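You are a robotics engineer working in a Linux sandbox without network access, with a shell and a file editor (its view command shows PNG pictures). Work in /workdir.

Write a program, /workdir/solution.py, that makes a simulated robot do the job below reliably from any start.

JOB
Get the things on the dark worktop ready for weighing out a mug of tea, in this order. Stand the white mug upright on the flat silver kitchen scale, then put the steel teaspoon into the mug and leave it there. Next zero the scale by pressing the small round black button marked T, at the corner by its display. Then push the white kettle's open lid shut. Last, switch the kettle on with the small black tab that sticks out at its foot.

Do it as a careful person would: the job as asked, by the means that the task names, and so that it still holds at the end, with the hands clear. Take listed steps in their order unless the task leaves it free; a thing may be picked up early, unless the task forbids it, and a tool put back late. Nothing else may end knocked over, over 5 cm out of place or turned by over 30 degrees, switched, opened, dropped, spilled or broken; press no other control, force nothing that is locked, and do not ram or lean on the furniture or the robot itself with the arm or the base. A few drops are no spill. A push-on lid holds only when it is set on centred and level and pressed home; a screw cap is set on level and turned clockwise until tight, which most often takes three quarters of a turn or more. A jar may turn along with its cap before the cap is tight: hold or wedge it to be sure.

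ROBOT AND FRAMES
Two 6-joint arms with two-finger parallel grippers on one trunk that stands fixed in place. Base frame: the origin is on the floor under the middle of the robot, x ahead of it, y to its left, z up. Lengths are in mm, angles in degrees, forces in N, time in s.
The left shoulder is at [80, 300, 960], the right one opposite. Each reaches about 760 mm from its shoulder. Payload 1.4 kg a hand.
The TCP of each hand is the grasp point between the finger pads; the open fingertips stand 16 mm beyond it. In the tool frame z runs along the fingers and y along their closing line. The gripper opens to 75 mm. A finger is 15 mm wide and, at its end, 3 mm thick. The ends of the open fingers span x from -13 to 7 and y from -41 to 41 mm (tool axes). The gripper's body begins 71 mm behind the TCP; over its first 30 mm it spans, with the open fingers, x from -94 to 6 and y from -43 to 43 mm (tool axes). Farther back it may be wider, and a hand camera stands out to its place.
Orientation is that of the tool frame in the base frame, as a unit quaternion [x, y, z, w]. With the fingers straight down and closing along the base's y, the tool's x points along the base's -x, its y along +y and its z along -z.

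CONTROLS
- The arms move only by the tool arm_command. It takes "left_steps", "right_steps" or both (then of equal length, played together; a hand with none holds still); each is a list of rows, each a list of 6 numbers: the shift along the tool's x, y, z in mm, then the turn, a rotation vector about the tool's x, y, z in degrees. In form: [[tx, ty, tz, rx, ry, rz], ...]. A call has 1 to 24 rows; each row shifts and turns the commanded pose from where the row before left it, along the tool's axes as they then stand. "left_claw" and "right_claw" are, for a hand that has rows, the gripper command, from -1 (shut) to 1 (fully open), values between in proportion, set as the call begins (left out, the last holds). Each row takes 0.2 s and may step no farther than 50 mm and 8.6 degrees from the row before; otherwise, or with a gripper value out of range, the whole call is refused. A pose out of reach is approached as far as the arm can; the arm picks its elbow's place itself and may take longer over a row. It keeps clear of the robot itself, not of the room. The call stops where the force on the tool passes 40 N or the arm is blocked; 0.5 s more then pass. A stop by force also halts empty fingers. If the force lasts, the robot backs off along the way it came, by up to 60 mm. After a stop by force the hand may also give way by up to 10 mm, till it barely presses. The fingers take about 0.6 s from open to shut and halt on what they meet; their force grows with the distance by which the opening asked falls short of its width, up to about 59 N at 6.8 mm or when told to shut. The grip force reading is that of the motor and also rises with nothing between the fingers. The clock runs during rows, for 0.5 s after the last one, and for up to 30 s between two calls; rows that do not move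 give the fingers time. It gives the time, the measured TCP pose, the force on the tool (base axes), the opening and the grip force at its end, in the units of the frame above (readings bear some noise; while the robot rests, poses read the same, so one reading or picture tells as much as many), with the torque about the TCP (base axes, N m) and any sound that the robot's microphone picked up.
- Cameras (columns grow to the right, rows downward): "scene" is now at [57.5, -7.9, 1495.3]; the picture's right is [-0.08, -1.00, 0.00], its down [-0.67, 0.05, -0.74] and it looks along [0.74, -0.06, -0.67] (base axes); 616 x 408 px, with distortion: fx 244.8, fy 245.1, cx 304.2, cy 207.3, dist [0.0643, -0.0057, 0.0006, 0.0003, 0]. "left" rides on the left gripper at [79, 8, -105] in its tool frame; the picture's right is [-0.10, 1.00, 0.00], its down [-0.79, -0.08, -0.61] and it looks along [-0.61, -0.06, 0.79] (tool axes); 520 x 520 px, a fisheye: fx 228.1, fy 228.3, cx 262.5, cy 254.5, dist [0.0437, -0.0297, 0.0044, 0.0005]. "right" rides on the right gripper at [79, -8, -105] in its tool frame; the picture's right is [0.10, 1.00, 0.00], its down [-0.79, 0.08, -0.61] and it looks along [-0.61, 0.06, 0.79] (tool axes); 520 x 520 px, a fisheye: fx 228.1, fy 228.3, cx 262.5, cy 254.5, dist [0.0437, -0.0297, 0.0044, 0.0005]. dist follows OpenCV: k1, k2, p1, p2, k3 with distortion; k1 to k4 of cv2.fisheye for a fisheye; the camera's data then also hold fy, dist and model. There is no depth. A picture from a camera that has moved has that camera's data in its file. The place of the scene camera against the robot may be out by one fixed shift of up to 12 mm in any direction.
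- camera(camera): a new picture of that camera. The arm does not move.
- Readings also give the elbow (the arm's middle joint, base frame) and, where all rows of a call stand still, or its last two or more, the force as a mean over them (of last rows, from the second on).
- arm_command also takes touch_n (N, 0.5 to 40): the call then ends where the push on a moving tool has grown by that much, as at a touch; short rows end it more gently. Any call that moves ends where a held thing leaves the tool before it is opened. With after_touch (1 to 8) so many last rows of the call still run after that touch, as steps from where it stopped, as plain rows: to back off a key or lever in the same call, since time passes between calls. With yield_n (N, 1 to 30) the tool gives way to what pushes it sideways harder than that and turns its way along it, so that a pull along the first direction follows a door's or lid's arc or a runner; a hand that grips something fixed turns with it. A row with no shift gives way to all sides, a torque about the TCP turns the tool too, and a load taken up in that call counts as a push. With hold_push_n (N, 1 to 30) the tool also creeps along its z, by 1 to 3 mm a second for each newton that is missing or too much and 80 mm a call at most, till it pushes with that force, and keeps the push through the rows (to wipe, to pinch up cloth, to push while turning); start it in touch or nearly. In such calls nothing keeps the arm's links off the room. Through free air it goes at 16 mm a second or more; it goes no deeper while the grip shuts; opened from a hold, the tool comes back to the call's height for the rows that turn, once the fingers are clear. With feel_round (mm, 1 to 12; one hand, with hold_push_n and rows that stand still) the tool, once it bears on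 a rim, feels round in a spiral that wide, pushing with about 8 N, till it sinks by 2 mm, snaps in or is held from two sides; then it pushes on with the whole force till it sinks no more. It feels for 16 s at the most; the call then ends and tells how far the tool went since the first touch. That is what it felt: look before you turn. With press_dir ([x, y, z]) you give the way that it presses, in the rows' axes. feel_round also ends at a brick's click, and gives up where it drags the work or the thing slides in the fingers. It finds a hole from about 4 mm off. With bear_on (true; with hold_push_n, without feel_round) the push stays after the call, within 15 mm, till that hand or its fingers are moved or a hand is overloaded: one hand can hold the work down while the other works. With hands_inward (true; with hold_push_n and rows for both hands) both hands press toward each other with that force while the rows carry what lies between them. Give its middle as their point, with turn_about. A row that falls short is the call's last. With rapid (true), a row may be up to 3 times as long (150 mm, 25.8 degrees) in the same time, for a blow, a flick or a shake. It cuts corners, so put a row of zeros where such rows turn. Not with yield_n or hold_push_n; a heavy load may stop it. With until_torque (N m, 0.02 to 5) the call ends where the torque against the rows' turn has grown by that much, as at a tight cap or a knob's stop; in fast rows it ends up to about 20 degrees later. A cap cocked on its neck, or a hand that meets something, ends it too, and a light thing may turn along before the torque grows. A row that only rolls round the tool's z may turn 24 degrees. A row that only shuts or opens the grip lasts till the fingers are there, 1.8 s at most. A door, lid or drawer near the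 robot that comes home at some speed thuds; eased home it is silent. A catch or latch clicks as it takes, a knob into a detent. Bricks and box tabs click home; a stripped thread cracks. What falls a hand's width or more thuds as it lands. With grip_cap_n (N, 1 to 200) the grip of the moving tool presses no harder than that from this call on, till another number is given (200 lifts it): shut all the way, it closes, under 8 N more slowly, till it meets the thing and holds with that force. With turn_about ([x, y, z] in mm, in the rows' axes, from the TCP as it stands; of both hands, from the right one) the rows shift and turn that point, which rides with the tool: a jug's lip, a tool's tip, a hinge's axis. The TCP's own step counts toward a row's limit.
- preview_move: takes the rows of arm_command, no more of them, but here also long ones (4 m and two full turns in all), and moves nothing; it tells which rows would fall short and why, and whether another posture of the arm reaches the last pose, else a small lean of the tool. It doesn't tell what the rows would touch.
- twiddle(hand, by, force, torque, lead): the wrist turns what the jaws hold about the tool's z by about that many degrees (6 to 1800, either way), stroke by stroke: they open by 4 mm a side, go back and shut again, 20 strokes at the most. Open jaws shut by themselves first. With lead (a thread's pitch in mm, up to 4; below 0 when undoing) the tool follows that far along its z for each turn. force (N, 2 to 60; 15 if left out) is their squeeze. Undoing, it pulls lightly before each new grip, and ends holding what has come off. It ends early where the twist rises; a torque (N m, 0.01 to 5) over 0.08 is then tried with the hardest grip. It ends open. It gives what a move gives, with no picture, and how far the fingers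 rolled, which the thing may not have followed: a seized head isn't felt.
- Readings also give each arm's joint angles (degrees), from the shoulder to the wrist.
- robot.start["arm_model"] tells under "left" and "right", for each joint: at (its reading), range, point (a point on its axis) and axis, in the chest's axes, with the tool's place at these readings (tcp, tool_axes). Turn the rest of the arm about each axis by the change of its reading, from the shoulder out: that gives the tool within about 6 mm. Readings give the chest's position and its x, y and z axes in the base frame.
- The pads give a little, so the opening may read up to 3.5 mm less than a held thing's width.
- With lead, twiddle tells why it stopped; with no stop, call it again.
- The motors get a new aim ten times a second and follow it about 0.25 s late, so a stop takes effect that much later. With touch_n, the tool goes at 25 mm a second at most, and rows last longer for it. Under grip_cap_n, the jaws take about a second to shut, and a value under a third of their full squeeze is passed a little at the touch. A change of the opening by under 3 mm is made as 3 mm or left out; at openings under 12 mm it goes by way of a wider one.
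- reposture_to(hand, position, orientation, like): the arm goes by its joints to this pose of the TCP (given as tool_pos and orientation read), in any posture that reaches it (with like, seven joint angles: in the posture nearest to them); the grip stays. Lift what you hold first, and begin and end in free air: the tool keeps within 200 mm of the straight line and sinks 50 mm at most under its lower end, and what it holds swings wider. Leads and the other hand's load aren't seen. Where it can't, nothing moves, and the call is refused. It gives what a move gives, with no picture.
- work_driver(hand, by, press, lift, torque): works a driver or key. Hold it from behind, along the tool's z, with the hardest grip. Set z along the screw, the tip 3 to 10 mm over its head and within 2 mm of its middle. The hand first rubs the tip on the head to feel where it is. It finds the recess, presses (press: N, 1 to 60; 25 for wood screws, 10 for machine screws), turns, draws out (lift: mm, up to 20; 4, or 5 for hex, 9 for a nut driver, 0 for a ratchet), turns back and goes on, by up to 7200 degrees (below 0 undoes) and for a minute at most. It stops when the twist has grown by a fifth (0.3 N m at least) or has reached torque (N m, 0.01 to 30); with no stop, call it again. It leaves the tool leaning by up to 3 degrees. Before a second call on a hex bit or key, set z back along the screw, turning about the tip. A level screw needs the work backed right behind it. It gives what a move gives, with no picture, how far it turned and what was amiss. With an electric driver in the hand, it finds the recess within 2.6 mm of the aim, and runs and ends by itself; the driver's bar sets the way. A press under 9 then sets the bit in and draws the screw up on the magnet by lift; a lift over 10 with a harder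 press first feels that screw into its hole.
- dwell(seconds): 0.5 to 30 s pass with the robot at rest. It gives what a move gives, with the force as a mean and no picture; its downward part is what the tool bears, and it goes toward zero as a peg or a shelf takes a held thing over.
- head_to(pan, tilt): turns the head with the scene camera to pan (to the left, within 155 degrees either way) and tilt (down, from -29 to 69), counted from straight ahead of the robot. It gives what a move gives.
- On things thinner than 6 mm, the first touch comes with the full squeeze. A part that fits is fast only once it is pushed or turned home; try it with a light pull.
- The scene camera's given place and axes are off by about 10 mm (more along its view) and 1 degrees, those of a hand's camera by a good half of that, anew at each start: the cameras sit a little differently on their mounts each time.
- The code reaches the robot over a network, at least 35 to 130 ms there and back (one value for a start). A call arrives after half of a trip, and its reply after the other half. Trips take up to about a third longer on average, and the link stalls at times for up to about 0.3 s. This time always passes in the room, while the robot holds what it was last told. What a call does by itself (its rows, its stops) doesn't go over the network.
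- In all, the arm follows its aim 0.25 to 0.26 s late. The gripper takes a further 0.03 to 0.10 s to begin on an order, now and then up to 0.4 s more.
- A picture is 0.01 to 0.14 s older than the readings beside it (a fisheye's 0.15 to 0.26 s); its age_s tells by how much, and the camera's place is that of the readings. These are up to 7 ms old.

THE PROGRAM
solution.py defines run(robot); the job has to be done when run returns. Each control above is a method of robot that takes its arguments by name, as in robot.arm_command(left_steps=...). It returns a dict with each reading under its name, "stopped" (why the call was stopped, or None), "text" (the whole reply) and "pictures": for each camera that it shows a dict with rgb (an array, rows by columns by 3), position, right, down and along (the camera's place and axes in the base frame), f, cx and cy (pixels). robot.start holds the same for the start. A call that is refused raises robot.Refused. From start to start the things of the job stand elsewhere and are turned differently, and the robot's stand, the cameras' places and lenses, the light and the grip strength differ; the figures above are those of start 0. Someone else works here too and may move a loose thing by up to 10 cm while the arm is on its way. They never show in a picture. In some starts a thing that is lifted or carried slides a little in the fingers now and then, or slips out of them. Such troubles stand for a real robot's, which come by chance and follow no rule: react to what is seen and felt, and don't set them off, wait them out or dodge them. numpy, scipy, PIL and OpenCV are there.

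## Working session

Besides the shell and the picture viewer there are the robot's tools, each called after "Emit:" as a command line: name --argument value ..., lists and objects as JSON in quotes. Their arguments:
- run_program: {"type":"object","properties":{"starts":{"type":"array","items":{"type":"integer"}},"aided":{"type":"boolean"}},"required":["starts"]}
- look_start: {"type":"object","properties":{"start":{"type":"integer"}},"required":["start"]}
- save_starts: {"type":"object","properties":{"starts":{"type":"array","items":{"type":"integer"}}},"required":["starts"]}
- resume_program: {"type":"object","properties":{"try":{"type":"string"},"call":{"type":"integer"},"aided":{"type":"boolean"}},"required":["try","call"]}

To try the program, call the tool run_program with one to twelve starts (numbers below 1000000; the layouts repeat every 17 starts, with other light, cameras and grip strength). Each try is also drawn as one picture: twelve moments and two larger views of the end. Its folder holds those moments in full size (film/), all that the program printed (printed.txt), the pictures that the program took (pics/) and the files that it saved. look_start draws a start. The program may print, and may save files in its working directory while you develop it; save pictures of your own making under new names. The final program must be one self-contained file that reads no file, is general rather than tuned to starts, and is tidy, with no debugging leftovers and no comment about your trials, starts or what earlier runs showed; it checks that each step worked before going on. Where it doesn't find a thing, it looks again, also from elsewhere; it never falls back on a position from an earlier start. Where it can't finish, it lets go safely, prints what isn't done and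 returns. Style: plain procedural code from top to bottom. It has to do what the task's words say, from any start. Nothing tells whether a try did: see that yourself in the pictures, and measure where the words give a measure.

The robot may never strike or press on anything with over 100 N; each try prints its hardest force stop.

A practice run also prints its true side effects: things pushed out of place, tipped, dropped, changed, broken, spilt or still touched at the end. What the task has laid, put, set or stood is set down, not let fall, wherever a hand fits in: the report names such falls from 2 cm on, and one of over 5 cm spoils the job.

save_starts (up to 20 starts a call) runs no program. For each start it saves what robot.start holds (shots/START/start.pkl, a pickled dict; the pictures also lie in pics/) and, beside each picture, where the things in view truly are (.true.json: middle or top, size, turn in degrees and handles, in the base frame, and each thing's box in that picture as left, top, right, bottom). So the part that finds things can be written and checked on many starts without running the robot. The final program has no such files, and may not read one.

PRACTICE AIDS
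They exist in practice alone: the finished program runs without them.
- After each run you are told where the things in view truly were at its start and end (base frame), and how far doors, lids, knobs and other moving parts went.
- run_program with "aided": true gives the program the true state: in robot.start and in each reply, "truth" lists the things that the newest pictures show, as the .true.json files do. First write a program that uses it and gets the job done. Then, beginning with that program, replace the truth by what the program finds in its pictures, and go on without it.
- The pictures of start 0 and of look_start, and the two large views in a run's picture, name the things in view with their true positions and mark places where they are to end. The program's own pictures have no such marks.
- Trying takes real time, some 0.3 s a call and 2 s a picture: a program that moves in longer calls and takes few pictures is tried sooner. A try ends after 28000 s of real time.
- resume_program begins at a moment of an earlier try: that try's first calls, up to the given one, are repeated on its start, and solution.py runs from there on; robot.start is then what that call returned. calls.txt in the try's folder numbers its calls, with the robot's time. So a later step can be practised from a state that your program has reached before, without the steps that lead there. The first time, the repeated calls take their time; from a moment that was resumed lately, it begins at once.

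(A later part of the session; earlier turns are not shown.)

Emit:
run_program --starts '[64,68,69,70,71,72,73,74,75,76,77,78]'

```text
start 64: the program ran to its end; ended at 358 s after 173 calls; force stops 0; side effects: none; picture: runs/023_start64/film.png
truly, at the start (base frame, mm): mug middle [546.0, -355.0, 957.0], turned -84.0 degrees; kitchen scale pan top [587.0, 42.0, 928.0], turned 180.0 degrees; teaspoon middle [451.0, -99.0, 917.0], turned 72.0 degrees; kitchen scale tare button middle [532.0, 146.0, 929.0], slid to -0.0 (shut 0.0, open 2.0); kettle lid middle [713.0, -305.0, 1182.0], turned to 82.0 degrees (shut 0.0, open 82.0); kettle switch middle [615.0, -307.0, 948.0], turned to 0.0 degrees (shut 0.0, open 14.0); kitchen scale middle [587.0, 60.0, 919.0], turned 180.0 degrees; top sink counter drawer middle [669.0, -239.0, 787.0], slid to 0.0 (shut 0.0, open 475.0); kettle base middle [712.0, -252.0, 921.0], turned -90.0 degrees; kettle middle [712.0, -283.0, 1024.0], turned -90.0 degrees; kitchen timer middle [700.0, -480.0, 927.0], turned -90.0 degrees; dial middle [700.0, -480.0, 958.0], turned to 0.0 degrees (shut 0.0, open 355.0); second sink counter drawer middle [669.0, -239.0, 641.0], slid to 0.0 (shut 0.0, open 475.0)
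truly, at the end (base frame, mm): mug middle [592.0, 58.0, 975.0], turned 3.0 degrees; teaspoon middle [556.0, 48.0, 998.0], turned 60.0 degrees; tea mug top [574.0, 58.0, 935.0], turned 3.0 degrees; kitchen scale tare button middle [533.0, 146.0, 929.0], slid to -0.0 (shut 0.0, open 2.0); kettle lid middle [713.0, -255.0, 1125.0], turned to -0.0 degrees (shut 0.0, open 82.0); kettle switch middle [617.0, -307.0, 939.0], turned to 14.0 degrees (shut 0.0, open 14.0); dial middle [700.0, -480.0, 958.0], turned to 0.0 degrees (shut 0.0, open 355.0); kitchen timer middle [700.0, -480.0, 927.0], turned -90.0 degrees
truly, parts that move: kitchen scale tare button slides from 0 (shut) to 2 (open) mm: -0 at the start, -0 to 2 on the way, -0 at the end; kettle lid turns from 0 (shut) to 82 (open) degrees: 82 at the start, -0 to 82 on the way, -0 at the end; kettle switch turns from 0 (shut) to 14 (open) degrees: 0 at the start, 0 to 14 on the way, 14 at the end; top sink counter drawer slides from 0 (shut) to 475 (open) mm: 0 at the start, 0 to 0 on the way, 0 at the end; dial turns from 0 (shut) to 355 (open) degrees: 0 at the start, 0 to 0 on the way, 0 at the end; second sink counter drawer slides from 0 (shut) to 475 (open) mm: 0 at the start, 0 to 0 on the way, 0 at the end

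start 68: the program ran to its end; ended at 485 s after 241 calls; force stops 0; side effects: none; picture: runs/023_start68/film.png
truly, at the start (base frame, mm): mug middle [614.0, -355.0, 957.0], turned 142.0 degrees; kitchen scale pan top [637.0, 192.0, 928.0], turned 180.0 degrees; teaspoon middle [599.0, -126.0, 917.0], turned -134.0 degrees; tea mug top [628.0, -366.0, 917.0], turned 142.0 degrees; kitchen scale tare button middle [582.0, 296.0, 929.0], slid to -0.0 (shut 0.0, open 2.0); kettle lid middle [763.0, -155.0, 1182.0], turned to 82.0 degrees (shut 0.0, open 82.0); kettle switch middle [665.0, -157.0, 948.0], turned to 0.0 degrees (shut 0.0, open 14.0); kitchen scale middle [637.0, 210.0, 919.0], turned 180.0 degrees
truly, at the end (base frame, mm): mug middle [636.0, 183.0, 975.0], turned -116.0 degrees; kitchen scale pan top [638.0, 192.0, 928.0], turned 180.0 degrees; teaspoon middle [661.0, 185.0, 999.0], turned 152.0 degrees; tea mug top [644.0, 199.0, 935.0], turned -116.0 degrees; kitchen scale tare button middle [583.0, 296.0, 929.0], slid to -0.0 (shut 0.0, open 2.0); kettle lid middle [763.0, -105.0, 1125.0], turned to -0.0 degrees (shut 0.0, open 82.0); kettle switch middle [667.0, -157.0, 939.0], turned to 14.0 degrees (shut 0.0, open 14.0)
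truly, parts that move: kitchen scale tare button slides from 0 (shut) to 2 (open) mm: -0 at the start, -0 to 2 on the way, -0 at the end; kettle lid turns from 0 (shut) to 82 (open) degrees: 82 at the start, -0 to 82 on the way, -0 at the end; kettle switch turns from 0 (shut) to 14 (open) degrees: 0 at the start, 0 to 14 on the way, 14 at the end; top sink counter drawer slides from 0 (shut) to 475 (open) mm: 0 at the start, 0 to 0 on the way, 0 at the end; dial turns from 0 (shut) to 355 (open) degrees: 0 at the start, 0 to 0 on the way, 0 at the end; second sink counter drawer slides from 0 (shut) to 475 (open) mm: 0 at the start, 0 to 0 on the way, 0 at the end

start 69: the program ran to its end; ended at 577 s after 286 calls; force stops 0; side effects: none; picture: runs/023_start69/film.png
truly, at the start (base frame, mm): mug middle [525.0, -400.0, 957.0], turned 43.0 degrees; kitchen scale pan top [637.0, 92.0, 928.0], turned 180.0 degrees; teaspoon middle [562.0, -214.0, 917.0], turned -52.0 degrees; tea mug top [512.0, -412.0, 917.0], turned 43.0 degrees; kitchen scale tare button middle [582.0, 196.0, 929.0], slid to -0.0 (shut 0.0, open 2.0); kettle lid middle [763.0, -255.0, 1182.0], turned to 82.0 degrees (shut 0.0, open 82.0); kettle switch middle [665.0, -257.0, 948.0], turned to 0.0 degrees (shut 0.0, open 14.0); kitchen scale middle [637.0, 110.0, 919.0], turned 180.0 degrees
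truly, at the end (base frame, mm): mug middle [653.0, 94.0, 975.0], turned 36.0 degrees; kitchen scale pan top [637.0, 92.0, 928.0], turned -180.0 degrees; teaspoon middle [652.0, 103.0, 1000.0], turned -141.0 degrees; tea mug top [638.0, 83.0, 935.0], turned 36.0 degrees; kitchen scale tare button middle [582.0, 196.0, 929.0], slid to -0.0 (shut 0.0, open 2.0); kettle lid middle [763.0, -205.0, 1125.0], turned to -0.0 degrees (shut 0.0, open 82.0); kettle switch middle [666.0, -257.0, 939.0], turned to 14.0 degrees (shut 0.0, open 14.0)
truly, parts that move: kitchen scale tare button slides from 0 (shut) to 2 (open) mm: -0 at the start, -0 to 2 on the way, -0 at the end; kettle lid turns from 0 (shut) to 82 (open) degrees: 82 at the start, -0 to 82 on the way, -0 at the end; kettle switch turns from 0 (shut) to 14 (open) degrees: 0 at the start, 0 to 14 on the way, 14 at the end; top sink counter drawer slides from 0 (shut) to 475 (open) mm: 0 at the start, 0 to 0 on the way, 0 at the end; dial turns from 0 (shut) to 355 (open) degrees: 0 at the start, 0 to 0 on the way, 0 at the end; second sink counter drawer slides from 0 (shut) to 475 (open) mm: 0 at the start, 0 to 0 on the way, 0 at the end

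start 70: the program ran to its end; ended at 496 s after 249 calls; force stops 0; side effects: none; picture: runs/023_start70/film.png
truly, at the start (base frame, mm): mug middle [513.0, -378.0, 957.0], turned 23.0 degrees; kitchen scale pan top [587.0, 42.0, 928.0], turned 180.0 degrees; teaspoon middle [553.0, -229.0, 917.0], turned 98.0 degrees; tea mug top [497.0, -385.0, 917.0], turned 23.0 degrees; kitchen scale tare button middle [532.0, 146.0, 929.0], slid to -0.0 (shut 0.0, open 2.0); kettle lid middle [713.0, -305.0, 1182.0], turned to 82.0 degrees (shut 0.0, open 82.0); kettle switch middle [615.0, -307.0, 948.0], turned to 0.0 degrees (shut 0.0, open 14.0); kitchen scale middle [587.0, 60.0, 919.0], turned 180.0 degrees
truly, at the end (base frame, mm): mug middle [603.0, 50.0, 975.0], turned 45.0 degrees; kitchen scale pan top [588.0, 42.0, 928.0], turned 180.0 degrees; teaspoon middle [607.0, 50.0, 1000.0], turned -130.0 degrees; tea mug top [590.0, 38.0, 935.0], turned 45.0 degrees; kitchen scale tare button middle [533.0, 146.0, 929.0], slid to -0.0 (shut 0.0, open 2.0); kettle lid middle [713.0, -255.0, 1125.0], turned to -0.0 degrees (shut 0.0, open 82.0); kettle switch middle [617.0, -307.0, 939.0], turned to 14.0 degrees (shut 0.0, open 14.0); dial middle [700.0, -480.0, 958.0], turned to 0.0 degrees (shut 0.0, open 355.0); kitchen timer middle [700.0, -480.0, 927.0], turned -90.0 degrees
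truly, parts that move: kitchen scale tare button slides from 0 (shut) to 2 (open) mm: -0 at the start, -0 to 2 on the way, -0 at the end; kettle lid turns from 0 (shut) to 82 (open) degrees: 82 at the start, -0 to 82 on the way, -0 at the end; kettle switch turns from 0 (shut) to 14 (open) degrees: 0 at the start, 0 to 14 on the way, 14 at the end; dial turns from 0 (shut) to 355 (open) degrees: 0 at the start, 0 to 0 on the way, 0 at the end; top sink counter drawer slides from 0 (shut) to 475 (open) mm: 0 at the start, 0 to 0 on the way, 0 at the end; second sink counter drawer slides from 0 (shut) to 475 (open) mm: 0 at the start, 0 to 0 on the way, 0 at the end

start 71: the program ran to its end; ended at 553 s after 273 calls; force stops 0; side effects: none; picture: runs/023_start71/film.png
truly, at the start (base frame, mm): mug middle [551.0, -305.0, 957.0], turned -143.0 degrees; kitchen scale pan top [637.0, 192.0, 928.0], turned 180.0 degrees; teaspoon middle [568.0, -94.0, 917.0], turned -173.0 degrees; tea mug top [565.0, -294.0, 917.0], turned -143.0 degrees; kitchen scale tare button middle [582.0, 296.0, 929.0], slid to -0.0 (shut 0.0, open 2.0); kettle lid middle [763.0, -155.0, 1182.0], turned to 82.0 degrees (shut 0.0, open 82.0); kettle switch middle [665.0, -157.0, 948.0], turned to 0.0 degrees (shut 0.0, open 14.0); kitchen scale middle [637.0, 210.0, 919.0], turned 180.0 degrees
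truly, at the end (base frame, mm): mug middle [655.0, 182.0, 975.0], turned -58.0 degrees; kitchen scale pan top [638.0, 192.0, 928.0], turned 180.0 degrees; teaspoon middle [666.0, 187.0, 1000.0], turned 147.0 degrees; tea mug top [645.0, 197.0, 935.0], turned -58.0 degrees; kitchen scale tare button middle [583.0, 296.0, 929.0], slid to -0.0 (shut 0.0, open 2.0); kettle lid middle [763.0, -105.0, 1125.0], turned to -0.0 degrees (shut 0.0, open 82.0); kettle switch middle [667.0, -157.0, 939.0], turned to 14.0 degrees (shut 0.0, open 14.0); kitchen scale middle [638.0, 210.0, 919.0], turned 180.0 degrees
truly, parts that move: kitchen scale tare button slides from 0 (shut) to 2 (open) mm: -0 at the start, -0 to 2 on the way, -0 at the end; kettle lid turns from 0 (shut) to 82 (open) degrees: 82 at the start, -0 to 82 on the way, -0 at the end; kettle switch turns from 0 (shut) to 14 (open) degrees: 0 at the start, 0 to 14 on the way, 14 at the end; top sink counter drawer slides from 0 (shut) to 475 (open) mm: 0 at the start, 0 to 0 on the way, 0 at the end; dial turns from 0 (shut) to 355 (open) degrees: 0 at the start, 0 to 0 on the way, 0 at the end; second sink counter drawer slides from 0 (shut) to 475 (open) mm: 0 at the start, 0 to 0 on the way, 0 at the end

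start 72: the program ran to its end; ended at 315 s after 157 calls; force stops 0; side effects: none; picture: runs/023_start72/film.png
truly, at the start (base frame, mm): mug middle [554.0, -186.0, 957.0], turned -5.0 degrees; kitchen scale pan top [637.0, 192.0, 928.0], turned 180.0 degrees; teaspoon middle [640.0, -45.0, 917.0], turned 90.0 degrees; kitchen scale tare button middle [582.0, 296.0, 929.0], slid to -0.0 (shut 0.0, open 2.0); kettle lid middle [763.0, -155.0, 1182.0], turned to 82.0 degrees (shut 0.0, open 82.0); kettle switch middle [665.0, -157.0, 948.0], turned to 0.0 degrees (shut 0.0, open 14.0); kitchen scale middle [637.0, 210.0, 919.0], turned 180.0 degrees; kitchen timer middle [750.0, -330.0, 927.0], turned -90.0 degrees; dial middle [750.0, -330.0, 958.0], turned to 0.0 degrees (shut 0.0, open 355.0); top sink counter drawer middle [719.0, -89.0, 787.0], slid to 0.0 (shut 0.0, open 475.0); kettle base middle [762.0, -102.0, 921.0], turned -90.0 degrees; kettle middle [762.0, -133.0, 1024.0], turned -90.0 degrees
truly, at the end (base frame, mm): mug middle [654.0, 184.0, 975.0], turned -16.0 degrees; kitchen scale pan top [637.0, 192.0, 928.0], turned 180.0 degrees; teaspoon middle [530.0, 256.0, 917.0], turned 96.0 degrees; tea mug top [636.0, 189.0, 935.0], turned -16.0 degrees; kitchen scale tare button middle [582.0, 296.0, 929.0], slid to -0.0 (shut 0.0, open 2.0); kettle lid middle [763.0, -155.0, 1182.0], turned to 82.0 degrees (shut 0.0, open 82.0); kettle switch middle [665.0, -157.0, 948.0], turned to 0.0 degrees (shut 0.0, open 14.0)
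truly, parts that move: kitchen scale tare button slides from 0 (shut) to 2 (open) mm: -0 at the start, -0 to -0 on the way, -0 at the end; kettle lid turns from 0 (shut) to 82 (open) degrees: 82 at the start, 82 to 82 on the way, 82 at the end; kettle switch turns from 0 (shut) to 14 (open) degrees: 0 at the start, 0 to 0 on the way, 0 at the end; dial turns from 0 (shut) to 355 (open) degrees: 0 at the start, 0 to 0 on the way, 0 at the end; top sink counter drawer slides from 0 (shut) to 475 (open) mm: 0 at the start, 0 to 0 on the way, 0 at the end; second sink counter drawer slides from 0 (shut) to 475 (open) mm: 0 at the start, 0 to 0 on the way, 0 at the end
Stopped: neither arm can move the spoon. Not done: put the spoon into the mug, zero the scale, shut the kettle's lid, switch the kettle on.

start 73: the program ran to its end; ended at 635 s after 311 calls; force stops 0; side effects: none; picture: runs/023_start73/film.png
truly, at the start (base frame, mm): mug middle [532.0, -211.0, 957.0], turned 65.0 degrees; kitchen scale pan top [637.0, 192.0, 928.0], turned 180.0 degrees; teaspoon middle [565.0, -27.0, 917.0], turned -19.0 degrees; kitchen scale tare button middle [582.0, 296.0, 929.0], slid to -0.0 (shut 0.0, open 2.0); kettle lid middle [763.0, -155.0, 1182.0], turned to 82.0 degrees (shut 0.0, open 82.0); kettle switch middle [665.0, -157.0, 948.0], turned to 0.0 degrees (shut 0.0, open 14.0); kitchen scale middle [637.0, 210.0, 919.0], turned 180.0 degrees; kitchen timer middle [750.0, -330.0, 927.0], turned -90.0 degrees; dial middle [750.0, -330.0, 958.0], turned to 0.0 degrees (shut 0.0, open 355.0)
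truly, at the end (base frame, mm): mug middle [660.0, 193.0, 975.0], turned 20.0 degrees; kitchen scale pan top [637.0, 192.0, 928.0], turned -180.0 degrees; teaspoon middle [664.0, 176.0, 1000.0], turned 150.0 degrees; tea mug top [644.0, 187.0, 935.0], turned 20.0 degrees; kitchen scale tare button middle [582.0, 296.0, 929.0], slid to -0.0 (shut 0.0, open 2.0); kettle lid middle [763.0, -105.0, 1125.0], turned to -0.0 degrees (shut 0.0, open 82.0); kettle switch middle [667.0, -157.0, 939.0], turned to 14.0 degrees (shut 0.0, open 14.0)
truly, parts that move: kitchen scale tare button slides from 0 (shut) to 2 (open) mm: -0 at the start, -0 to 2 on the way, -0 at the end; kettle lid turns from 0 (shut) to 82 (open) degrees: 82 at the start, -0 to 82 on the way, -0 at the end; kettle switch turns from 0 (shut) to 14 (open) degrees: 0 at the start, 0 to 14 on the way, 14 at the end; dial turns from 0 (shut) to 355 (open) degrees: 0 at the start, 0 to 0 on the way, 0 at the end; top sink counter drawer slides from 0 (shut) to 475 (open) mm: 0 at the start, 0 to 0 on the way, 0 at the end; second sink counter drawer slides from 0 (shut) to 475 (open) mm: 0 at the start, 0 to 0 on the way, 0 at the end

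start 74: the program ran to its end; ended at 520 s after 261 calls; force stops 0; side effects: none; picture: runs/023_start74/film.png
truly, at the start (base frame, mm): mug middle [559.0, -175.0, 957.0], turned -50.0 degrees; kitchen scale pan top [637.0, 192.0, 928.0], turned 180.0 degrees; teaspoon middle [579.0, 12.0, 917.0], turned -18.0 degrees; tea mug top [547.0, -161.0, 917.0], turned -50.0 degrees; kitchen scale tare button middle [582.0, 296.0, 929.0], slid to -0.0 (shut 0.0, open 2.0); kettle lid middle [763.0, -155.0, 1182.0], turned to 82.0 degrees (shut 0.0, open 82.0); kettle switch middle [665.0, -157.0, 948.0], turned to 0.0 degrees (shut 0.0, open 14.0); kitchen scale middle [637.0, 210.0, 919.0], turned 180.0 degrees; kitchen timer middle [750.0, -330.0, 927.0], turned -90.0 degrees; dial middle [750.0, -330.0, 958.0], turned to 0.0 degrees (shut 0.0, open 355.0); top sink counter drawer middle [719.0, -89.0, 787.0], slid to 0.0 (shut 0.0, open 475.0); kettle base middle [762.0, -102.0, 921.0], turned -90.0 degrees; kettle middle [762.0, -133.0, 1024.0], turned -90.0 degrees
truly, at the end (base frame, mm): mug middle [656.0, 185.0, 975.0], turned -43.0 degrees; kitchen scale pan top [638.0, 192.0, 928.0], turned 180.0 degrees; teaspoon middle [661.0, 185.0, 999.0], turned 161.0 degrees; tea mug top [643.0, 198.0, 935.0], turned -43.0 degrees; kitchen scale tare button middle [583.0, 296.0, 929.0], slid to -0.0 (shut 0.0, open 2.0); kettle lid middle [763.0, -105.0, 1125.0], turned to -0.0 degrees (shut 0.0, open 82.0); kettle switch middle [667.0, -157.0, 939.0], turned to 14.0 degrees (shut 0.0, open 14.0)
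truly, parts that move: kitchen scale tare button slides from 0 (shut) to 2 (open) mm: -0 at the start, -0 to 2 on the way, -0 at the end; kettle lid turns from 0 (shut) to 82 (open) degrees: 82 at the start, -0 to 82 on the way, -0 at the end; kettle switch turns from 0 (shut) to 14 (open) degrees: 0 at the start, 0 to 14 on the way, 14 at the end; dial turns from 0 (shut) to 355 (open) degrees: 0 at the start, 0 to 0 on the way, 0 at the end; top sink counter drawer slides from 0 (shut) to 475 (open) mm: 0 at the start, 0 to 0 on the way, 0 at the end; second sink counter drawer slides from 0 (shut) to 475 (open) mm: 0 at the start, 0 to 0 on the way, 0 at the end

start 75: the program ran to its end; ended at 545 s after 276 calls; force stops 0; side effects: none; picture: runs/023_start75/film.png
truly, at the start (base frame, mm): mug middle [575.0, -159.0, 957.0], turned 68.0 degrees; kitchen scale pan top [637.0, 192.0, 928.0], turned 180.0 degrees; teaspoon middle [592.0, 14.0, 917.0], turned 103.0 degrees; tea mug top [568.0, -176.0, 917.0], turned 68.0 degrees; kettle lid middle [763.0, -155.0, 1182.0], turned to 82.0 degrees (shut 0.0, open 82.0); kettle switch middle [665.0, -157.0, 948.0], turned to 0.0 degrees (shut 0.0, open 14.0); kitchen scale middle [637.0, 210.0, 919.0], turned 180.0 degrees; kitchen timer middle [750.0, -330.0, 927.0], turned -90.0 degrees; dial middle [750.0, -330.0, 958.0], turned to 0.0 degrees (shut 0.0, open 355.0); top sink counter drawer middle [719.0, -89.0, 787.0], slid to 0.0 (shut 0.0, open 475.0); kettle base middle [762.0, -102.0, 921.0], turned -90.0 degrees; kettle middle [762.0, -133.0, 1024.0], turned -90.0 degrees
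truly, at the end (base frame, mm): mug middle [672.0, 192.0, 975.0], turned -22.0 degrees; kitchen scale pan top [638.0, 192.0, 928.0], turned 180.0 degrees; teaspoon middle [677.0, 189.0, 1000.0], turned 157.0 degrees; tea mug top [655.0, 199.0, 935.0], turned -22.0 degrees; kitchen scale tare button middle [583.0, 296.0, 929.0], slid to -0.0 (shut 0.0, open 2.0); kettle lid middle [763.0, -105.0, 1125.0], turned to -0.0 degrees (shut 0.0, open 82.0); kettle switch middle [667.0, -157.0, 939.0], turned to 14.0 degrees (shut 0.0, open 14.0)
truly, parts that move: kettle lid turns from 0 (shut) to 82 (open) degrees: 82 at the start, -0 to 82 on the way, -0 at the end; kettle switch turns from 0 (shut) to 14 (open) degrees: 0 at the start, 0 to 14 on the way, 14 at the end; dial turns from 0 (shut) to 355 (open) degrees: 0 at the start, 0 to 0 on the way, 0 at the end; top sink counter drawer slides from 0 (shut) to 475 (open) mm: 0 at the start, 0 to 0 on the way, 0 at the end; kitchen scale tare button slides from 0 (shut) to 2 (open) mm: -0 at the start, -0 to 2 on the way, -0 at the end; second sink counter drawer slides from 0 (shut) to 475 (open) mm: 0 at the start, 0 to 0 on the way, 0 at the end

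start 76: the program ran to its end; ended at 355 s after 171 calls; force stops 0; side effects: none; picture: runs/023_start76/film.png
truly, at the start (base frame, mm): mug middle [496.0, -447.0, 957.0], turned 62.0 degrees; kitchen scale pan top [587.0, 42.0, 928.0], turned 180.0 degrees; teaspoon middle [490.0, -211.0, 917.0], turned -48.0 degrees; tea mug top [488.0, -463.0, 917.0], turned 62.0 degrees; kitchen scale tare button middle [532.0, 146.0, 929.0], slid to -0.0 (shut 0.0, open 2.0); kettle lid middle [713.0, -305.0, 1182.0], turned to 82.0 degrees (shut 0.0, open 82.0); kettle switch middle [615.0, -307.0, 948.0], turned to 0.0 degrees (shut 0.0, open 14.0); kitchen scale middle [587.0, 60.0, 919.0], turned 180.0 degrees
truly, at the end (base frame, mm): mug middle [605.0, 40.0, 975.0], turned 38.0 degrees; kitchen scale pan top [588.0, 42.0, 928.0], turned 180.0 degrees; teaspoon middle [610.0, 42.0, 999.0], turned -146.0 degrees; tea mug top [591.0, 29.0, 935.0], turned 38.0 degrees; kitchen scale tare button middle [533.0, 146.0, 929.0], slid to -0.0 (shut 0.0, open 2.0); kettle lid middle [713.0, -255.0, 1125.0], turned to -0.0 degrees (shut 0.0, open 82.0); kettle switch middle [617.0, -307.0, 939.0], turned to 14.0 degrees (shut 0.0, open 14.0); dial middle [700.0, -480.0, 958.0], turned to 0.0 degrees (shut 0.0, open 355.0); kitchen timer middle [700.0, -480.0, 927.0], turned -90.0 degrees
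truly, parts that move: kitchen scale tare button slides from 0 (shut) to 2 (open) mm: -0 at the start, -0 to 2 on the way, -0 at the end; kettle lid turns from 0 (shut) to 82 (open) degrees: 82 at the start, -0 to 82 on the way, -0 at the end; kettle switch turns from 0 (shut) to 14 (open) degrees: 0 at the start, 0 to 14 on the way, 14 at the end; dial turns from 0 (shut) to 355 (open) degrees: 0 at the start, 0 to 0 on the way, 0 at the end; top sink counter drawer slides from 0 (shut) to 475 (open) mm: 0 at the start, 0 to 0 on the way, 0 at the end; second sink counter drawer slides from 0 (shut) to 475 (open) mm: 0 at the start, 0 to 0 on the way, 0 at the end

start 77: the program ran to its end; ended at 426 s after 216 calls; force stops 0; side effects: none; picture: runs/023_start77/film.png
truly, at the start (base frame, mm): mug middle [529.0, -482.0, 957.0], turned -138.0 degrees; kitchen scale pan top [587.0, 42.0, 928.0], turned 180.0 degrees; teaspoon middle [469.0, -233.0, 917.0], turned 66.0 degrees; tea mug top [542.0, -470.0, 917.0], turned -138.0 degrees; kitchen scale tare button middle [532.0, 146.0, 929.0], slid to -0.0 (shut 0.0, open 2.0); kettle lid middle [713.0, -305.0, 1182.0], turned to 82.0 degrees (shut 0.0, open 82.0); kettle switch middle [615.0, -307.0, 948.0], turned to 0.0 degrees (shut 0.0, open 14.0); kitchen scale middle [587.0, 60.0, 919.0], turned 180.0 degrees
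truly, at the end (base frame, mm): mug middle [592.0, 29.0, 975.0], turned -91.0 degrees; kitchen scale pan top [588.0, 42.0, 928.0], turned 180.0 degrees; teaspoon middle [569.0, 51.0, 999.0], turned 2.0 degrees; tea mug top [592.0, 47.0, 935.0], turned -91.0 degrees; kitchen scale tare button middle [533.0, 146.0, 929.0], slid to -0.0 (shut 0.0, open 2.0); kettle lid middle [713.0, -255.0, 1125.0], turned to -0.0 degrees (shut 0.0, open 82.0); kettle switch middle [617.0, -307.0, 939.0], turned to 14.0 degrees (shut 0.0, open 14.0); dial middle [700.0, -480.0, 958.0], turned to 0.0 degrees (shut 0.0, open 355.0); kitchen timer middle [700.0, -480.0, 927.0], turned -90.0 degrees
truly, parts that move: kitchen scale tare button slides from 0 (shut) to 2 (open) mm: -0 at the start, -0 to 2 on the way, -0 at the end; kettle lid turns from 0 (shut) to 82 (open) degrees: 82 at the start, -0 to 82 on the way, -0 at the end; kettle switch turns from 0 (shut) to 14 (open) degrees: 0 at the start, 0 to 14 on the way, 14 at the end; dial turns from 0 (shut) to 355 (open) degrees: 0 at the start, 0 to 0 on the way, 0 at the end; top sink counter drawer slides from 0 (shut) to 475 (open) mm: 0 at the start, 0 to 0 on the way, 0 at the end; second sink counter drawer slides from 0 (shut) to 475 (open) mm: 0 at the start, 0 to 0 on the way, 0 at the end

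start 78: the program ran to its end; ended at 366 s after 183 calls; force stops 0; side effects: none; picture: runs/023_start78/film.png
truly, at the start (base frame, mm): mug middle [544.0, -368.0, 957.0], turned -53.0 degrees; kitchen scale pan top [587.0, 42.0, 928.0], turned 180.0 degrees; teaspoon middle [529.0, -112.0, 917.0], turned -18.0 degrees; tea mug top [533.0, -354.0, 917.0], turned -53.0 degrees; kitchen scale tare button middle [532.0, 146.0, 929.0], slid to -0.0 (shut 0.0, open 2.0); kettle lid middle [713.0, -305.0, 1182.0], turned to 82.0 degrees (shut 0.0, open 82.0); kettle switch middle [615.0, -307.0, 948.0], turned to 0.0 degrees (shut 0.0, open 14.0); kitchen scale middle [587.0, 60.0, 919.0], turned 180.0 degrees
truly, at the end (base frame, mm): mug middle [597.0, 50.0, 975.0], turned 27.0 degrees; kitchen scale pan top [588.0, 42.0, 928.0], turned 180.0 degrees; teaspoon middle [593.0, 53.0, 997.0], turned -121.0 degrees; tea mug top [581.0, 42.0, 935.0], turned 27.0 degrees; kitchen scale tare button middle [533.0, 146.0, 929.0], slid to -0.0 (shut 0.0, open 2.0); kettle lid middle [713.0, -255.0, 1125.0], turned to -0.0 degrees (shut 0.0, open 82.0); kettle switch middle [617.0, -307.0, 939.0], turned to 14.0 degrees (shut 0.0, open 14.0); dial middle [700.0, -480.0, 958.0], turned to 0.0 degrees (shut 0.0, open 355.0); kitchen timer middle [700.0, -480.0, 927.0], turned -90.0 degrees; kettle middle [712.0, -283.0, 1024.0], turned -90.0 degrees
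truly, parts that move: kitchen scale tare button slides from 0 (shut) to 2 (open) mm: -0 at the start, -0 to 2 on the way, -0 at the end; kettle lid turns from 0 (shut) to 82 (open) degrees: 82 at the start, -0 to 82 on the way, -0 at the end; kettle switch turns from 0 (shut) to 14 (open) degrees: 0 at the start, 0 to 14 on the way, 14 at the end; dial turns from 0 (shut) to 355 (open) degrees: 0 at the start, 0 to 0 on the way, 0 at the end; top sink counter drawer slides from 0 (shut) to 475 (open) mm: 0 at the start, 0 to 0 on the way, 0 at the end; second sink counter drawer slides from 0 (shut) to 475 (open) mm: 0 at the start, 0 to 0 on the way, 0 at the end
```

```bash
cd /workdir && python3 dev/brief.py 'runs/023_*' && ls runs/023_start72 && cat runs/023_start72/log.txt | head -120
```

```text
023_start64 | mu rF 2.3 | sp rF 2.1 <#118 tip[527.7 156.9 21.0] heard: click> lid:T <#140 tip[690.6 -272.3 270.1] heard: click> lid:F <#166 tip[615.7 -296.9 31.9] heard: click> 
023_start68 | mu rh 3.7 | mu lF 0.8 | sp rh 6.2 | sp lF 2.6 <#191 tip[589.0 307.7 18.0] heard: click> lid:T <#211 tip[750.6 -124.7 280.2] heard: click> lid:F <#234 tip[681.7 -145.3 30.3] heard: click> 
023_start69 | mu rh 3.2 | mu lF 0.6 NOTSEEN | mu rh 3.4 | mu lF 0.6 GRASP-FAIL | mu lF 0.6 | sp rF 2.0 <#233 tip[562.4 209.9 18.0] heard: click> lid:T <#253 tip[727.3 -224.9 276.8] heard: click> lid:F <#279 tip[650.7 -245.4 30.3] heard: click> 
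023_start70 | mu rh 3.7 | mu lF 0.6 NOTSEEN | mu rh 3.5 | mu lF 0.6 | sp rF 2.9 <#199 tip[542.9 154.4 19.7] heard: click> lid:T <#219 tip[701.4 -277.4 271.3] heard: click> lid:F <#242 tip[630.9 -302.5 31.0] heard: click> 
023_start71 | mu rh 3.3 | mu lF 0.6 NOTSEEN | mu lF 0.8 | sp rh 4.1 | sp lF 1.7 GRASP-FAIL | sp lF 1.7 <#223 tip[577.3 296.3 17.6] heard: click> lid:T <#243 tip[730.1 -138.5 279.0] heard: click> lid:F <#266 tip[661.2 -160.0 29.8] heard: click> 
023_start72 | mu rh 3.0 | mu lF 0.7 | sp rh 10.3 | sp lF 2.1 NOTSEEN Stopped: neither arm can move the spoon. Not done: put the spoon into the mug, zero the scale, shut the kettle's lid, switch the kettle on.
023_start73 | mu rh 3.6 GRASP-FAIL | mu rh 3.5 | mu lF 1.0 NOTSEEN | mu rh 3.4 | mu lF 0.9 | sp lh 4.9 | sp lF 2.5 <#261 tip[582.2 292.3 18.1] heard: click> lid:T <#281 tip[732.0 -143.0 276.8] heard: click> lid:F <#304 tip[662.8 -163.5 29.6] heard: click> 
023_start74 | mu rh 3.0 | mu lF 0.7 | sp lh 4.9 GRASP-FAIL | sp lh 4.9 | sp lF 2.5 <#211 tip[586.3 290.4 18.2] heard: click> lid:T <#231 tip[737.2 -145.5 279.3] heard: click> lid:F <#254 tip[666.4 -166.1 30.0] heard: click> 
023_start75 | mu rh 3.2 | mu rh 3.0 | mu lF 0.9 | sp lh 8.7 | sp lF 2.4 <#225 tip[598.6 288.0 21.4] heard: click> lid:T <#246 tip[740.5 -155.1 280.6] heard: click> lid:F <#269 tip[670.1 -171.4 31.7] heard: click> 
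023_start76 | mu rF 2.1 | sp rF 1.9 <#121 tip[530.8 146.4 18.2] heard: click> lid:T <#141 tip[685.2 -283.5 270.4] heard: click> lid:F <#164 tip[611.5 -306.1 29.8] heard: click> 
023_start77 | mu rF 2.6 NOTSEEN | mu rh 4.6 | mu lF 0.6 | sp rF 2.0 <#165 tip[539.9 147.3 19.2] heard: click> lid:T <#186 tip[693.1 -288.0 270.6] heard: click> lid:F <#209 tip[621.4 -310.1 31.2] heard: click> 
023_start78 | mu rF 1.3 NOTSEEN | mu rF 1.2 | sp rF 3.0 <#132 tip[528.0 141.0 20.4] heard: click> lid:T <#153 tip[674.3 -293.0 272.8] heard: click> lid:F <#176 tip[602.6 -313.2 29.6] heard: click> 
calls.txt
data.pkl
film
film.png
log.txt
pics
printed.txt
solution.py
map_the_worktop 
  #1 t2 l  tip[357.3 301.9 53.9] F-4 lag[1 0 6 -0 -1 -0] w75.0 g0    miss[-1 -0 -6]
  #2 t4 r  tip[359.9 -303.6 52.8] F-2 lag[1 0 6 0 -1 0] w75.0 g0    miss[-1 -0 -6]
  survey 
    #4 t8 l  tip[300.2 481.5 131.6] F2 lag[1 -1 1 0 -1 -0] w75.0 g0    miss[-1 1 -1]
    #5 t10 r  tip[299.3 -479.6 131.9] F1 lag[2 -1 1 0 -0 0] w75.0 g0    miss[-2 1 -1]
    #7 LOOK 0 None drift[]
    #8 t14 l  tip[470.5 329.2 165.0] F-4 lag[1 1 -2 0 0 0] w75.0 g0    miss[-1 -1 2]
    #10 LOOK 1 left drift[0.0 0.0 0.0 0.0 0.0 0.0]
    #11 t18 l  tip[470.4 180.6 163.2] F-3 lag[1 -1 -1 0 0 -0] w75.0 g0    miss[-1 1 1]
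    #13 LOOK 2 left drift[0.0 0.0 0.0 0.0 0.0 0.0]
    #14 t22 l  tip[470.4 32.4 163.3] F-3 lag[3 -4 -0 -0 -0 -0] w75.0 g0    miss[-3 4 0]
    #16 LOOK 3 left drift[0.0 0.0 0.0 0.0 0.0 0.0]
    #17 t28 l  tip[301.8 480.7 131.3] F4 lag[-0 0 1 0 -0 -0] w75.0 g0    miss[0 -0 -1]
    #18 t30 r  tip[468.5 -429.5 165.0] F-3 lag[3 -1 -2 0 1 -0] w75.0 g0    miss[-3 1 2]
    #20 LOOK 4 right drift[0.0 0.0 0.0 0.0 0.0 0.0]
    #21 t34 r  tip[472.5 -259.4 159.4] F3 lag[-1 -0 3 -0 -1 0] w75.0 g0    miss[1 0 -3]
    #23 LOOK 5 right drift[0.0 0.0 0.0 0.0 0.0 0.0]
    #24 t38 r  tip[471.3 -90.5 163.6] F-4 lag[1 2 -1 0 -0 0] w75.0 g0    miss[-1 -2 1]
    #26 LOOK 6 right drift[0.0 0.0 0.0 0.0 0.0 0.0]
    #27 t43 r  tip[301.8 -477.9 132.3] F2 lag[-0 -3 0 -0 -0 0] w75.0 g0    miss[0 3 -0]
= top 912.6 kettle [765 -110 913 yaw -91] scale [645 202 931 yaw 179] mug [538 -190 913 yaw -6] spoon [645 -50 913 yaw 88] (10.1s)
stand_mug_on_scale 
  plan_transfer mug[538 -190 913 yaw -6]
  = right final=False cost 3.0 goal [540 -75 913 yaw -40] J[9 20 85 40 30 -35] -> J[31 29 73 33 -8 8] (0.4s)
  #28 t57 r  tip[483.2 -200.4 117.0] F-2 lag[2 1 -1 0 -0 1] w75.0 g0    miss[-2 -1 1]
  #30 LOOK 7 right drift[-0.7 -2.4 0.8 0.1 -0.0 -0.3]
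  seen_in_place 
  = [538 -190 913 yaw -6] (0.0s)
  grasp 
    #31 t61 r W46 tip[483.8 -202.5 118.5] F1 lag[1 1 -2 0 -0 1] w45.9 g0   
    #32 t63 r  tip[516.0 -161.8 70.9] F2 lag[-0 2 -6 -0 1 0] w45.9 g0    miss[1 -1 4]
    #33 t65 r  tip[515.1 -159.2 67.1] F1 lag[-1 0 -5 -0 1 -0] w45.9 g0    miss[0 1 -0]
    #34 t67 r W0 tip[516.5 -160.1 67.1] F3 lag[-2 1 -5 0 1 0] w7.6 g59   
    #35 t69 r  tip[516.8 -160.1 67.9] F0 lag[-2 1 -6 0 1 0] w7.6 g58    EXERT 3.0
    #36 t72 r  tip[512.3 -161.2 98.5] F-5 lag[-0 2 0 0 1 0] w7.6 g58    miss[-2 -1 -6]
    #37 t74 r  tip[512.9 -160.6 104.9] F-6 lag[1 2 -1 1 0 0] w7.6 g57    miss[-1 0 1]
  = True (0.0s)
  deliver 
    #38 t78 r  tip[537.9 -36.6 96.2] F-0 lag[-1 -0 9 1 -1 -1] w7.6 g58    miss[1 0 -8]
    #40 LOOK 8 right drift[-0.2 -1.5 -4.4 -1.0 0.4 0.2]
    #41 t82 r  tip[537.8 -37.2 103.1] F-1 lag[-2 0 8 1 -1 -0] w7.6 g58    miss[1 -1 0]
    #42 t84 r  tip[536.8 -36.5 66.9] F-1 lag[-2 0 5 1 -1 -0] w7.6 g58    miss[-0 0 3]
    #43 t86 r  tip[536.5 -37.8 65.6] F-2 lag[-1 2 7 1 -1 0] w7.6 g58    EXERT -0.5
  = None (0.9s)
  #44 t88 r  tip[535.9 -37.0 66.0] F-1 lag[-1 1 6 1 -1 -0] w7.6 g58    EXERT 0.0
  #45 t90 r W13 tip[536.4 -36.3 67.6] F-1 lag[-1 0 5 0 -0 -0] w13.4 g0   
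  #46 t92 r W46 tip[536.6 -36.3 67.6] F1 lag[-1 0 5 0 -0 -0] w45.4 g0   
  #47 t95 r  tip[491.7 -52.8 123.0] F-1 lag[-4 -1 8 0 -1 -0] w45.4 g0    miss[2 1 -3]
  #48 t97 r W75 tip[491.6 -52.7 123.1] F-1 lag[-3 -1 8 0 -1 -0] w74.5 g0   
  search mug near 540 -76 913
    #49 t99 r  tip[528.4 -71.7 147.6] F-3 lag[0 -1 -2 0 1 0] w74.5 g0    miss[-0 1 2]
    #51 LOOK 9 right drift[-0.9 1.1 -2.0 -0.8 0.0 0.1]
    #52 t103 r  tip[529.7 -77.5 171.1] F-4 lag[1 -0 -1 0 0 0] w74.5 g0    miss[-1 0 1]
    #54 LOOK 10 right drift[0.7 -0.3 -0.3 -0.3 0.3 0.2]
    #55 t109 r  tip[516.0 -58.9 142.9] F1 lag[-1 0 -0 -0 -0 -0] w74.5 g0    miss[1 -0 0]
    #57 LOOK 11 right drift[0.3 0.2 -3.2 -1.3 0.1 0.1]
  = [543 -73 913 yaw -30] (1.0s)
  plan_transfer mug[543 -73 913 yaw -30]
  = left final=True cost 0.7 goal [644 184 931 yaw -16] J[-40 39 63 24 -4 3] -> J[-11 35 65 27 -16 12] (0.1s)
  #58 t115 r  tip[305.1 -482.7 134.8] F2 lag[-3 2 -2 1 0 0] w74.5 g0    miss[3 -2 2]
  #59 t118 l  tip[506.5 247.4 128.7] F-2 lag[-17 -306 -18 -5 -9 -32] w75.0 g0   
  #60 t122 l  tip[481.9 -64.0 115.3] F-2 lag[2 -2 -1 -0 -0 0] w75.0 g0    miss[-2 2 1]
  #62 LOOK 12 left drift[-2.4 0.4 -2.3 -0.0 -0.0 0.0]
  seen_in_place 
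  = [542 -71 913 yaw -30] (0.0s)
  grasp 
    #63 t125 l W46 tip[480.7 -64.7 114.1] F-1 lag[1 -1 -2 -0 0 0] w45.9 g0   
    #64 t128 l  tip[521.7 -103.6 72.8] F-2 lag[3 -3 -1 -0 -0 0] w45.9 g0    miss[-2 2 -1]
    #65 t129 l  tip[524.7 -106.2 76.7] F-3 lag[2 -2 -3 -0 0 0] w45.9 g0    miss[1 -1 3]
    #66 t131 l  tip[525.1 -106.5 76.3] F1 lag[1 -1 -5 0 0 0] w45.9 g0    miss[1 -1 2]
    #67 t133 l  tip[525.3 -106.0 73.7] F-0 lag[-0 -1 -4 0 1 0] w45.9 g0    miss[1 -0 -1]
    #68 t135 l W0 tip[525.4 -105.8 73.8] F0 lag[-1 -1 -4 0 1 -0] w9.5 g58   
    #69 t137 l  tip[525.7 -106.0 74.8] F-4 lag[-1 -1 -5 0 1 -0] w9.5 g58    EXERT 3.0
    #70 t140 l  tip[523.3 -104.6 109.4] F-7 lag[-0 -2 -2 0 1 -0] w9.2 g58    miss[-0 1 -3]
  = True (0.1s)
  deliver 
    #71 t144 l  tip[591.1 13.5 116.9] F-6 lag[42 133 14 -0 -1 9] w9.2 g57   
    #72 t147 l  tip[635.7 144.6 121.0] F0 lag[-1 2 10 -0 -1 0] w9.2 g58    miss[1 -2 -9]
    #74 LOOK 13 left drift[-2.7 -3.4 -4.6 -0.2 0.7 0.1]
    #76 LOOK 14 None drift[]
    scale_has_moved 
    = False (0.0s)
    #77 t152 l  tip[635.9 145.4 127.1] F-0 lag[-1 2 11 -0 -2 -0] w9.2 g58    miss[1 -0 -1]
    #78 t153 l  tip[635.4 146.4 130.7] F-2 lag[-1 2 10 -0 -1 -0] w9.2 g58    miss[-0 0 1]
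    #79 t157 l  tip[634.6 147.0 90.9] F-2 lag[-1 1 8 -0 -1 -1] w9.2 g58    miss[-1 1 2]
    #80 t159 l  tip[633.3 147.4 89.8] F0 lag[1 1 9 -0 -1 -0] w9.2 g57    EXERT -0.5
  = None (1.2s)
  #81 t160 l  tip[633.3 147.0 89.9] F-3 lag[1 1 9 0 -1 -0] w9.2 g58    EXERT 0.0
  #82 t162 l W13 tip[634.2 147.0 91.0] F1 lag[-0 1 8 0 -1 -0] w14.3 g0   
  #83 t165 l W46 tip[634.3 147.3 91.1] F1 lag[-0 1 8 0 -1 -0] w46.2 g0   
  #84 t167 l  tip[588.7 176.8 145.5] F2 lag[-4 1 4 0 0 -0] w46.2 g0    miss[4 -1 5]
  #85 t169 l W75 tip[588.0 176.7 144.8] F-0 lag[-3 1 4 0 -0 -0] w75.0 g0   
  search mug near 643 185 931
    #86 t172 l  tip[600.8 181.9 159.2] F-6 lag[1 -1 -2 0 0 0] w75.0 g0    miss[-1 1 3]
    #88 LOOK 15 left drift[-1.1 -1.0 -1.8 -0.2 0.1 -0.0]
    #89 t176 l  tip[596.9 141.4 174.2] F-2 lag[1 -1 -3 0 0 0] w75.0 g0    miss[-1 1 3]
    #91 LOOK 16 left drift[-1.5 -2.7 -1.6 0.5 0.0 -0.3]
    #92 t182 l  tip[599.7 203.7 158.2] F-3 lag[5 -2 -2 -0 -0 -0] w75.0 g0    miss[-5 2 2]
    #94 LOOK 17 left drift[-0.9 0.2 -2.8 -0.5 0.4 0.3]
  = [644 182 931 yaw 0] (1.1s)
put_spoon_in_mug 
  search spoon near 645 -50 913
    #95 t188 l  tip[304.6 483.5 132.3] F-1 lag[-3 -3 0 -0 0 0] w75.0 g0    miss[3 3 -0]
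    #96 t193 r  tip[614.4 -57.6 169.1] F-1 lag[1 3 -2 0 -0 -0] w74.5 g0    miss[-1 -3 2]
    #98 LOOK 18 right drift[-0.4 -2.3 -3.1 -1.0 0.2 0.2]
    #99 t197 r  tip[603.4 -130.8 180.2] F-2 lag[1 -1 -2 1 -0 0] w74.5 g0    miss[-1 1 2]
    #101 LOOK 19 right drift[-0.4 -1.1 -0.9 0.3 0.2 -0.1]
    #102 t202 r  tip[583.6 -94.6 164.1] F-2 lag[12 80 -6 1 -20 -45] w74.5 g0   
    #103 t205 r  tip[596.3 -25.5 161.4] F-3 lag[3 2 -1 0 0 0] w74.5 g0    miss[-3 -2 1]
    #105 LOOK 20 right drift[-0.5 2.8 -4.4 -1.6 0.0 0.4]
  = [645 -50 913 yaw 88] (2.0s)
  plan_transfer spoon[645 -50 913 yaw 88]
  = right final=False cost 10.3 goal [515 175 913 yaw 80] J[18 47 62 25 21 -51] -> J[45 48 60 22 10 -41] (0.6s)
  #106 t213 r  tip[612.5 -113.9 41.0] F1 lag[-2 -1 7 0 -1 1] w74.5 g0    miss[2 1 -7]
  #108 LOOK 21 right drift[-1.8 -0.4 -2.7 -0.2 0.4 0.3]
  seen_in_place 
  = [645 -50 913 yaw 88] (0.0s)
  grasp 
    #109 t216 r W32 tip[609.3 -114.5 37.3] F-1 lag[-1 -1 7 0 -1 0] w31.9 g0   
```

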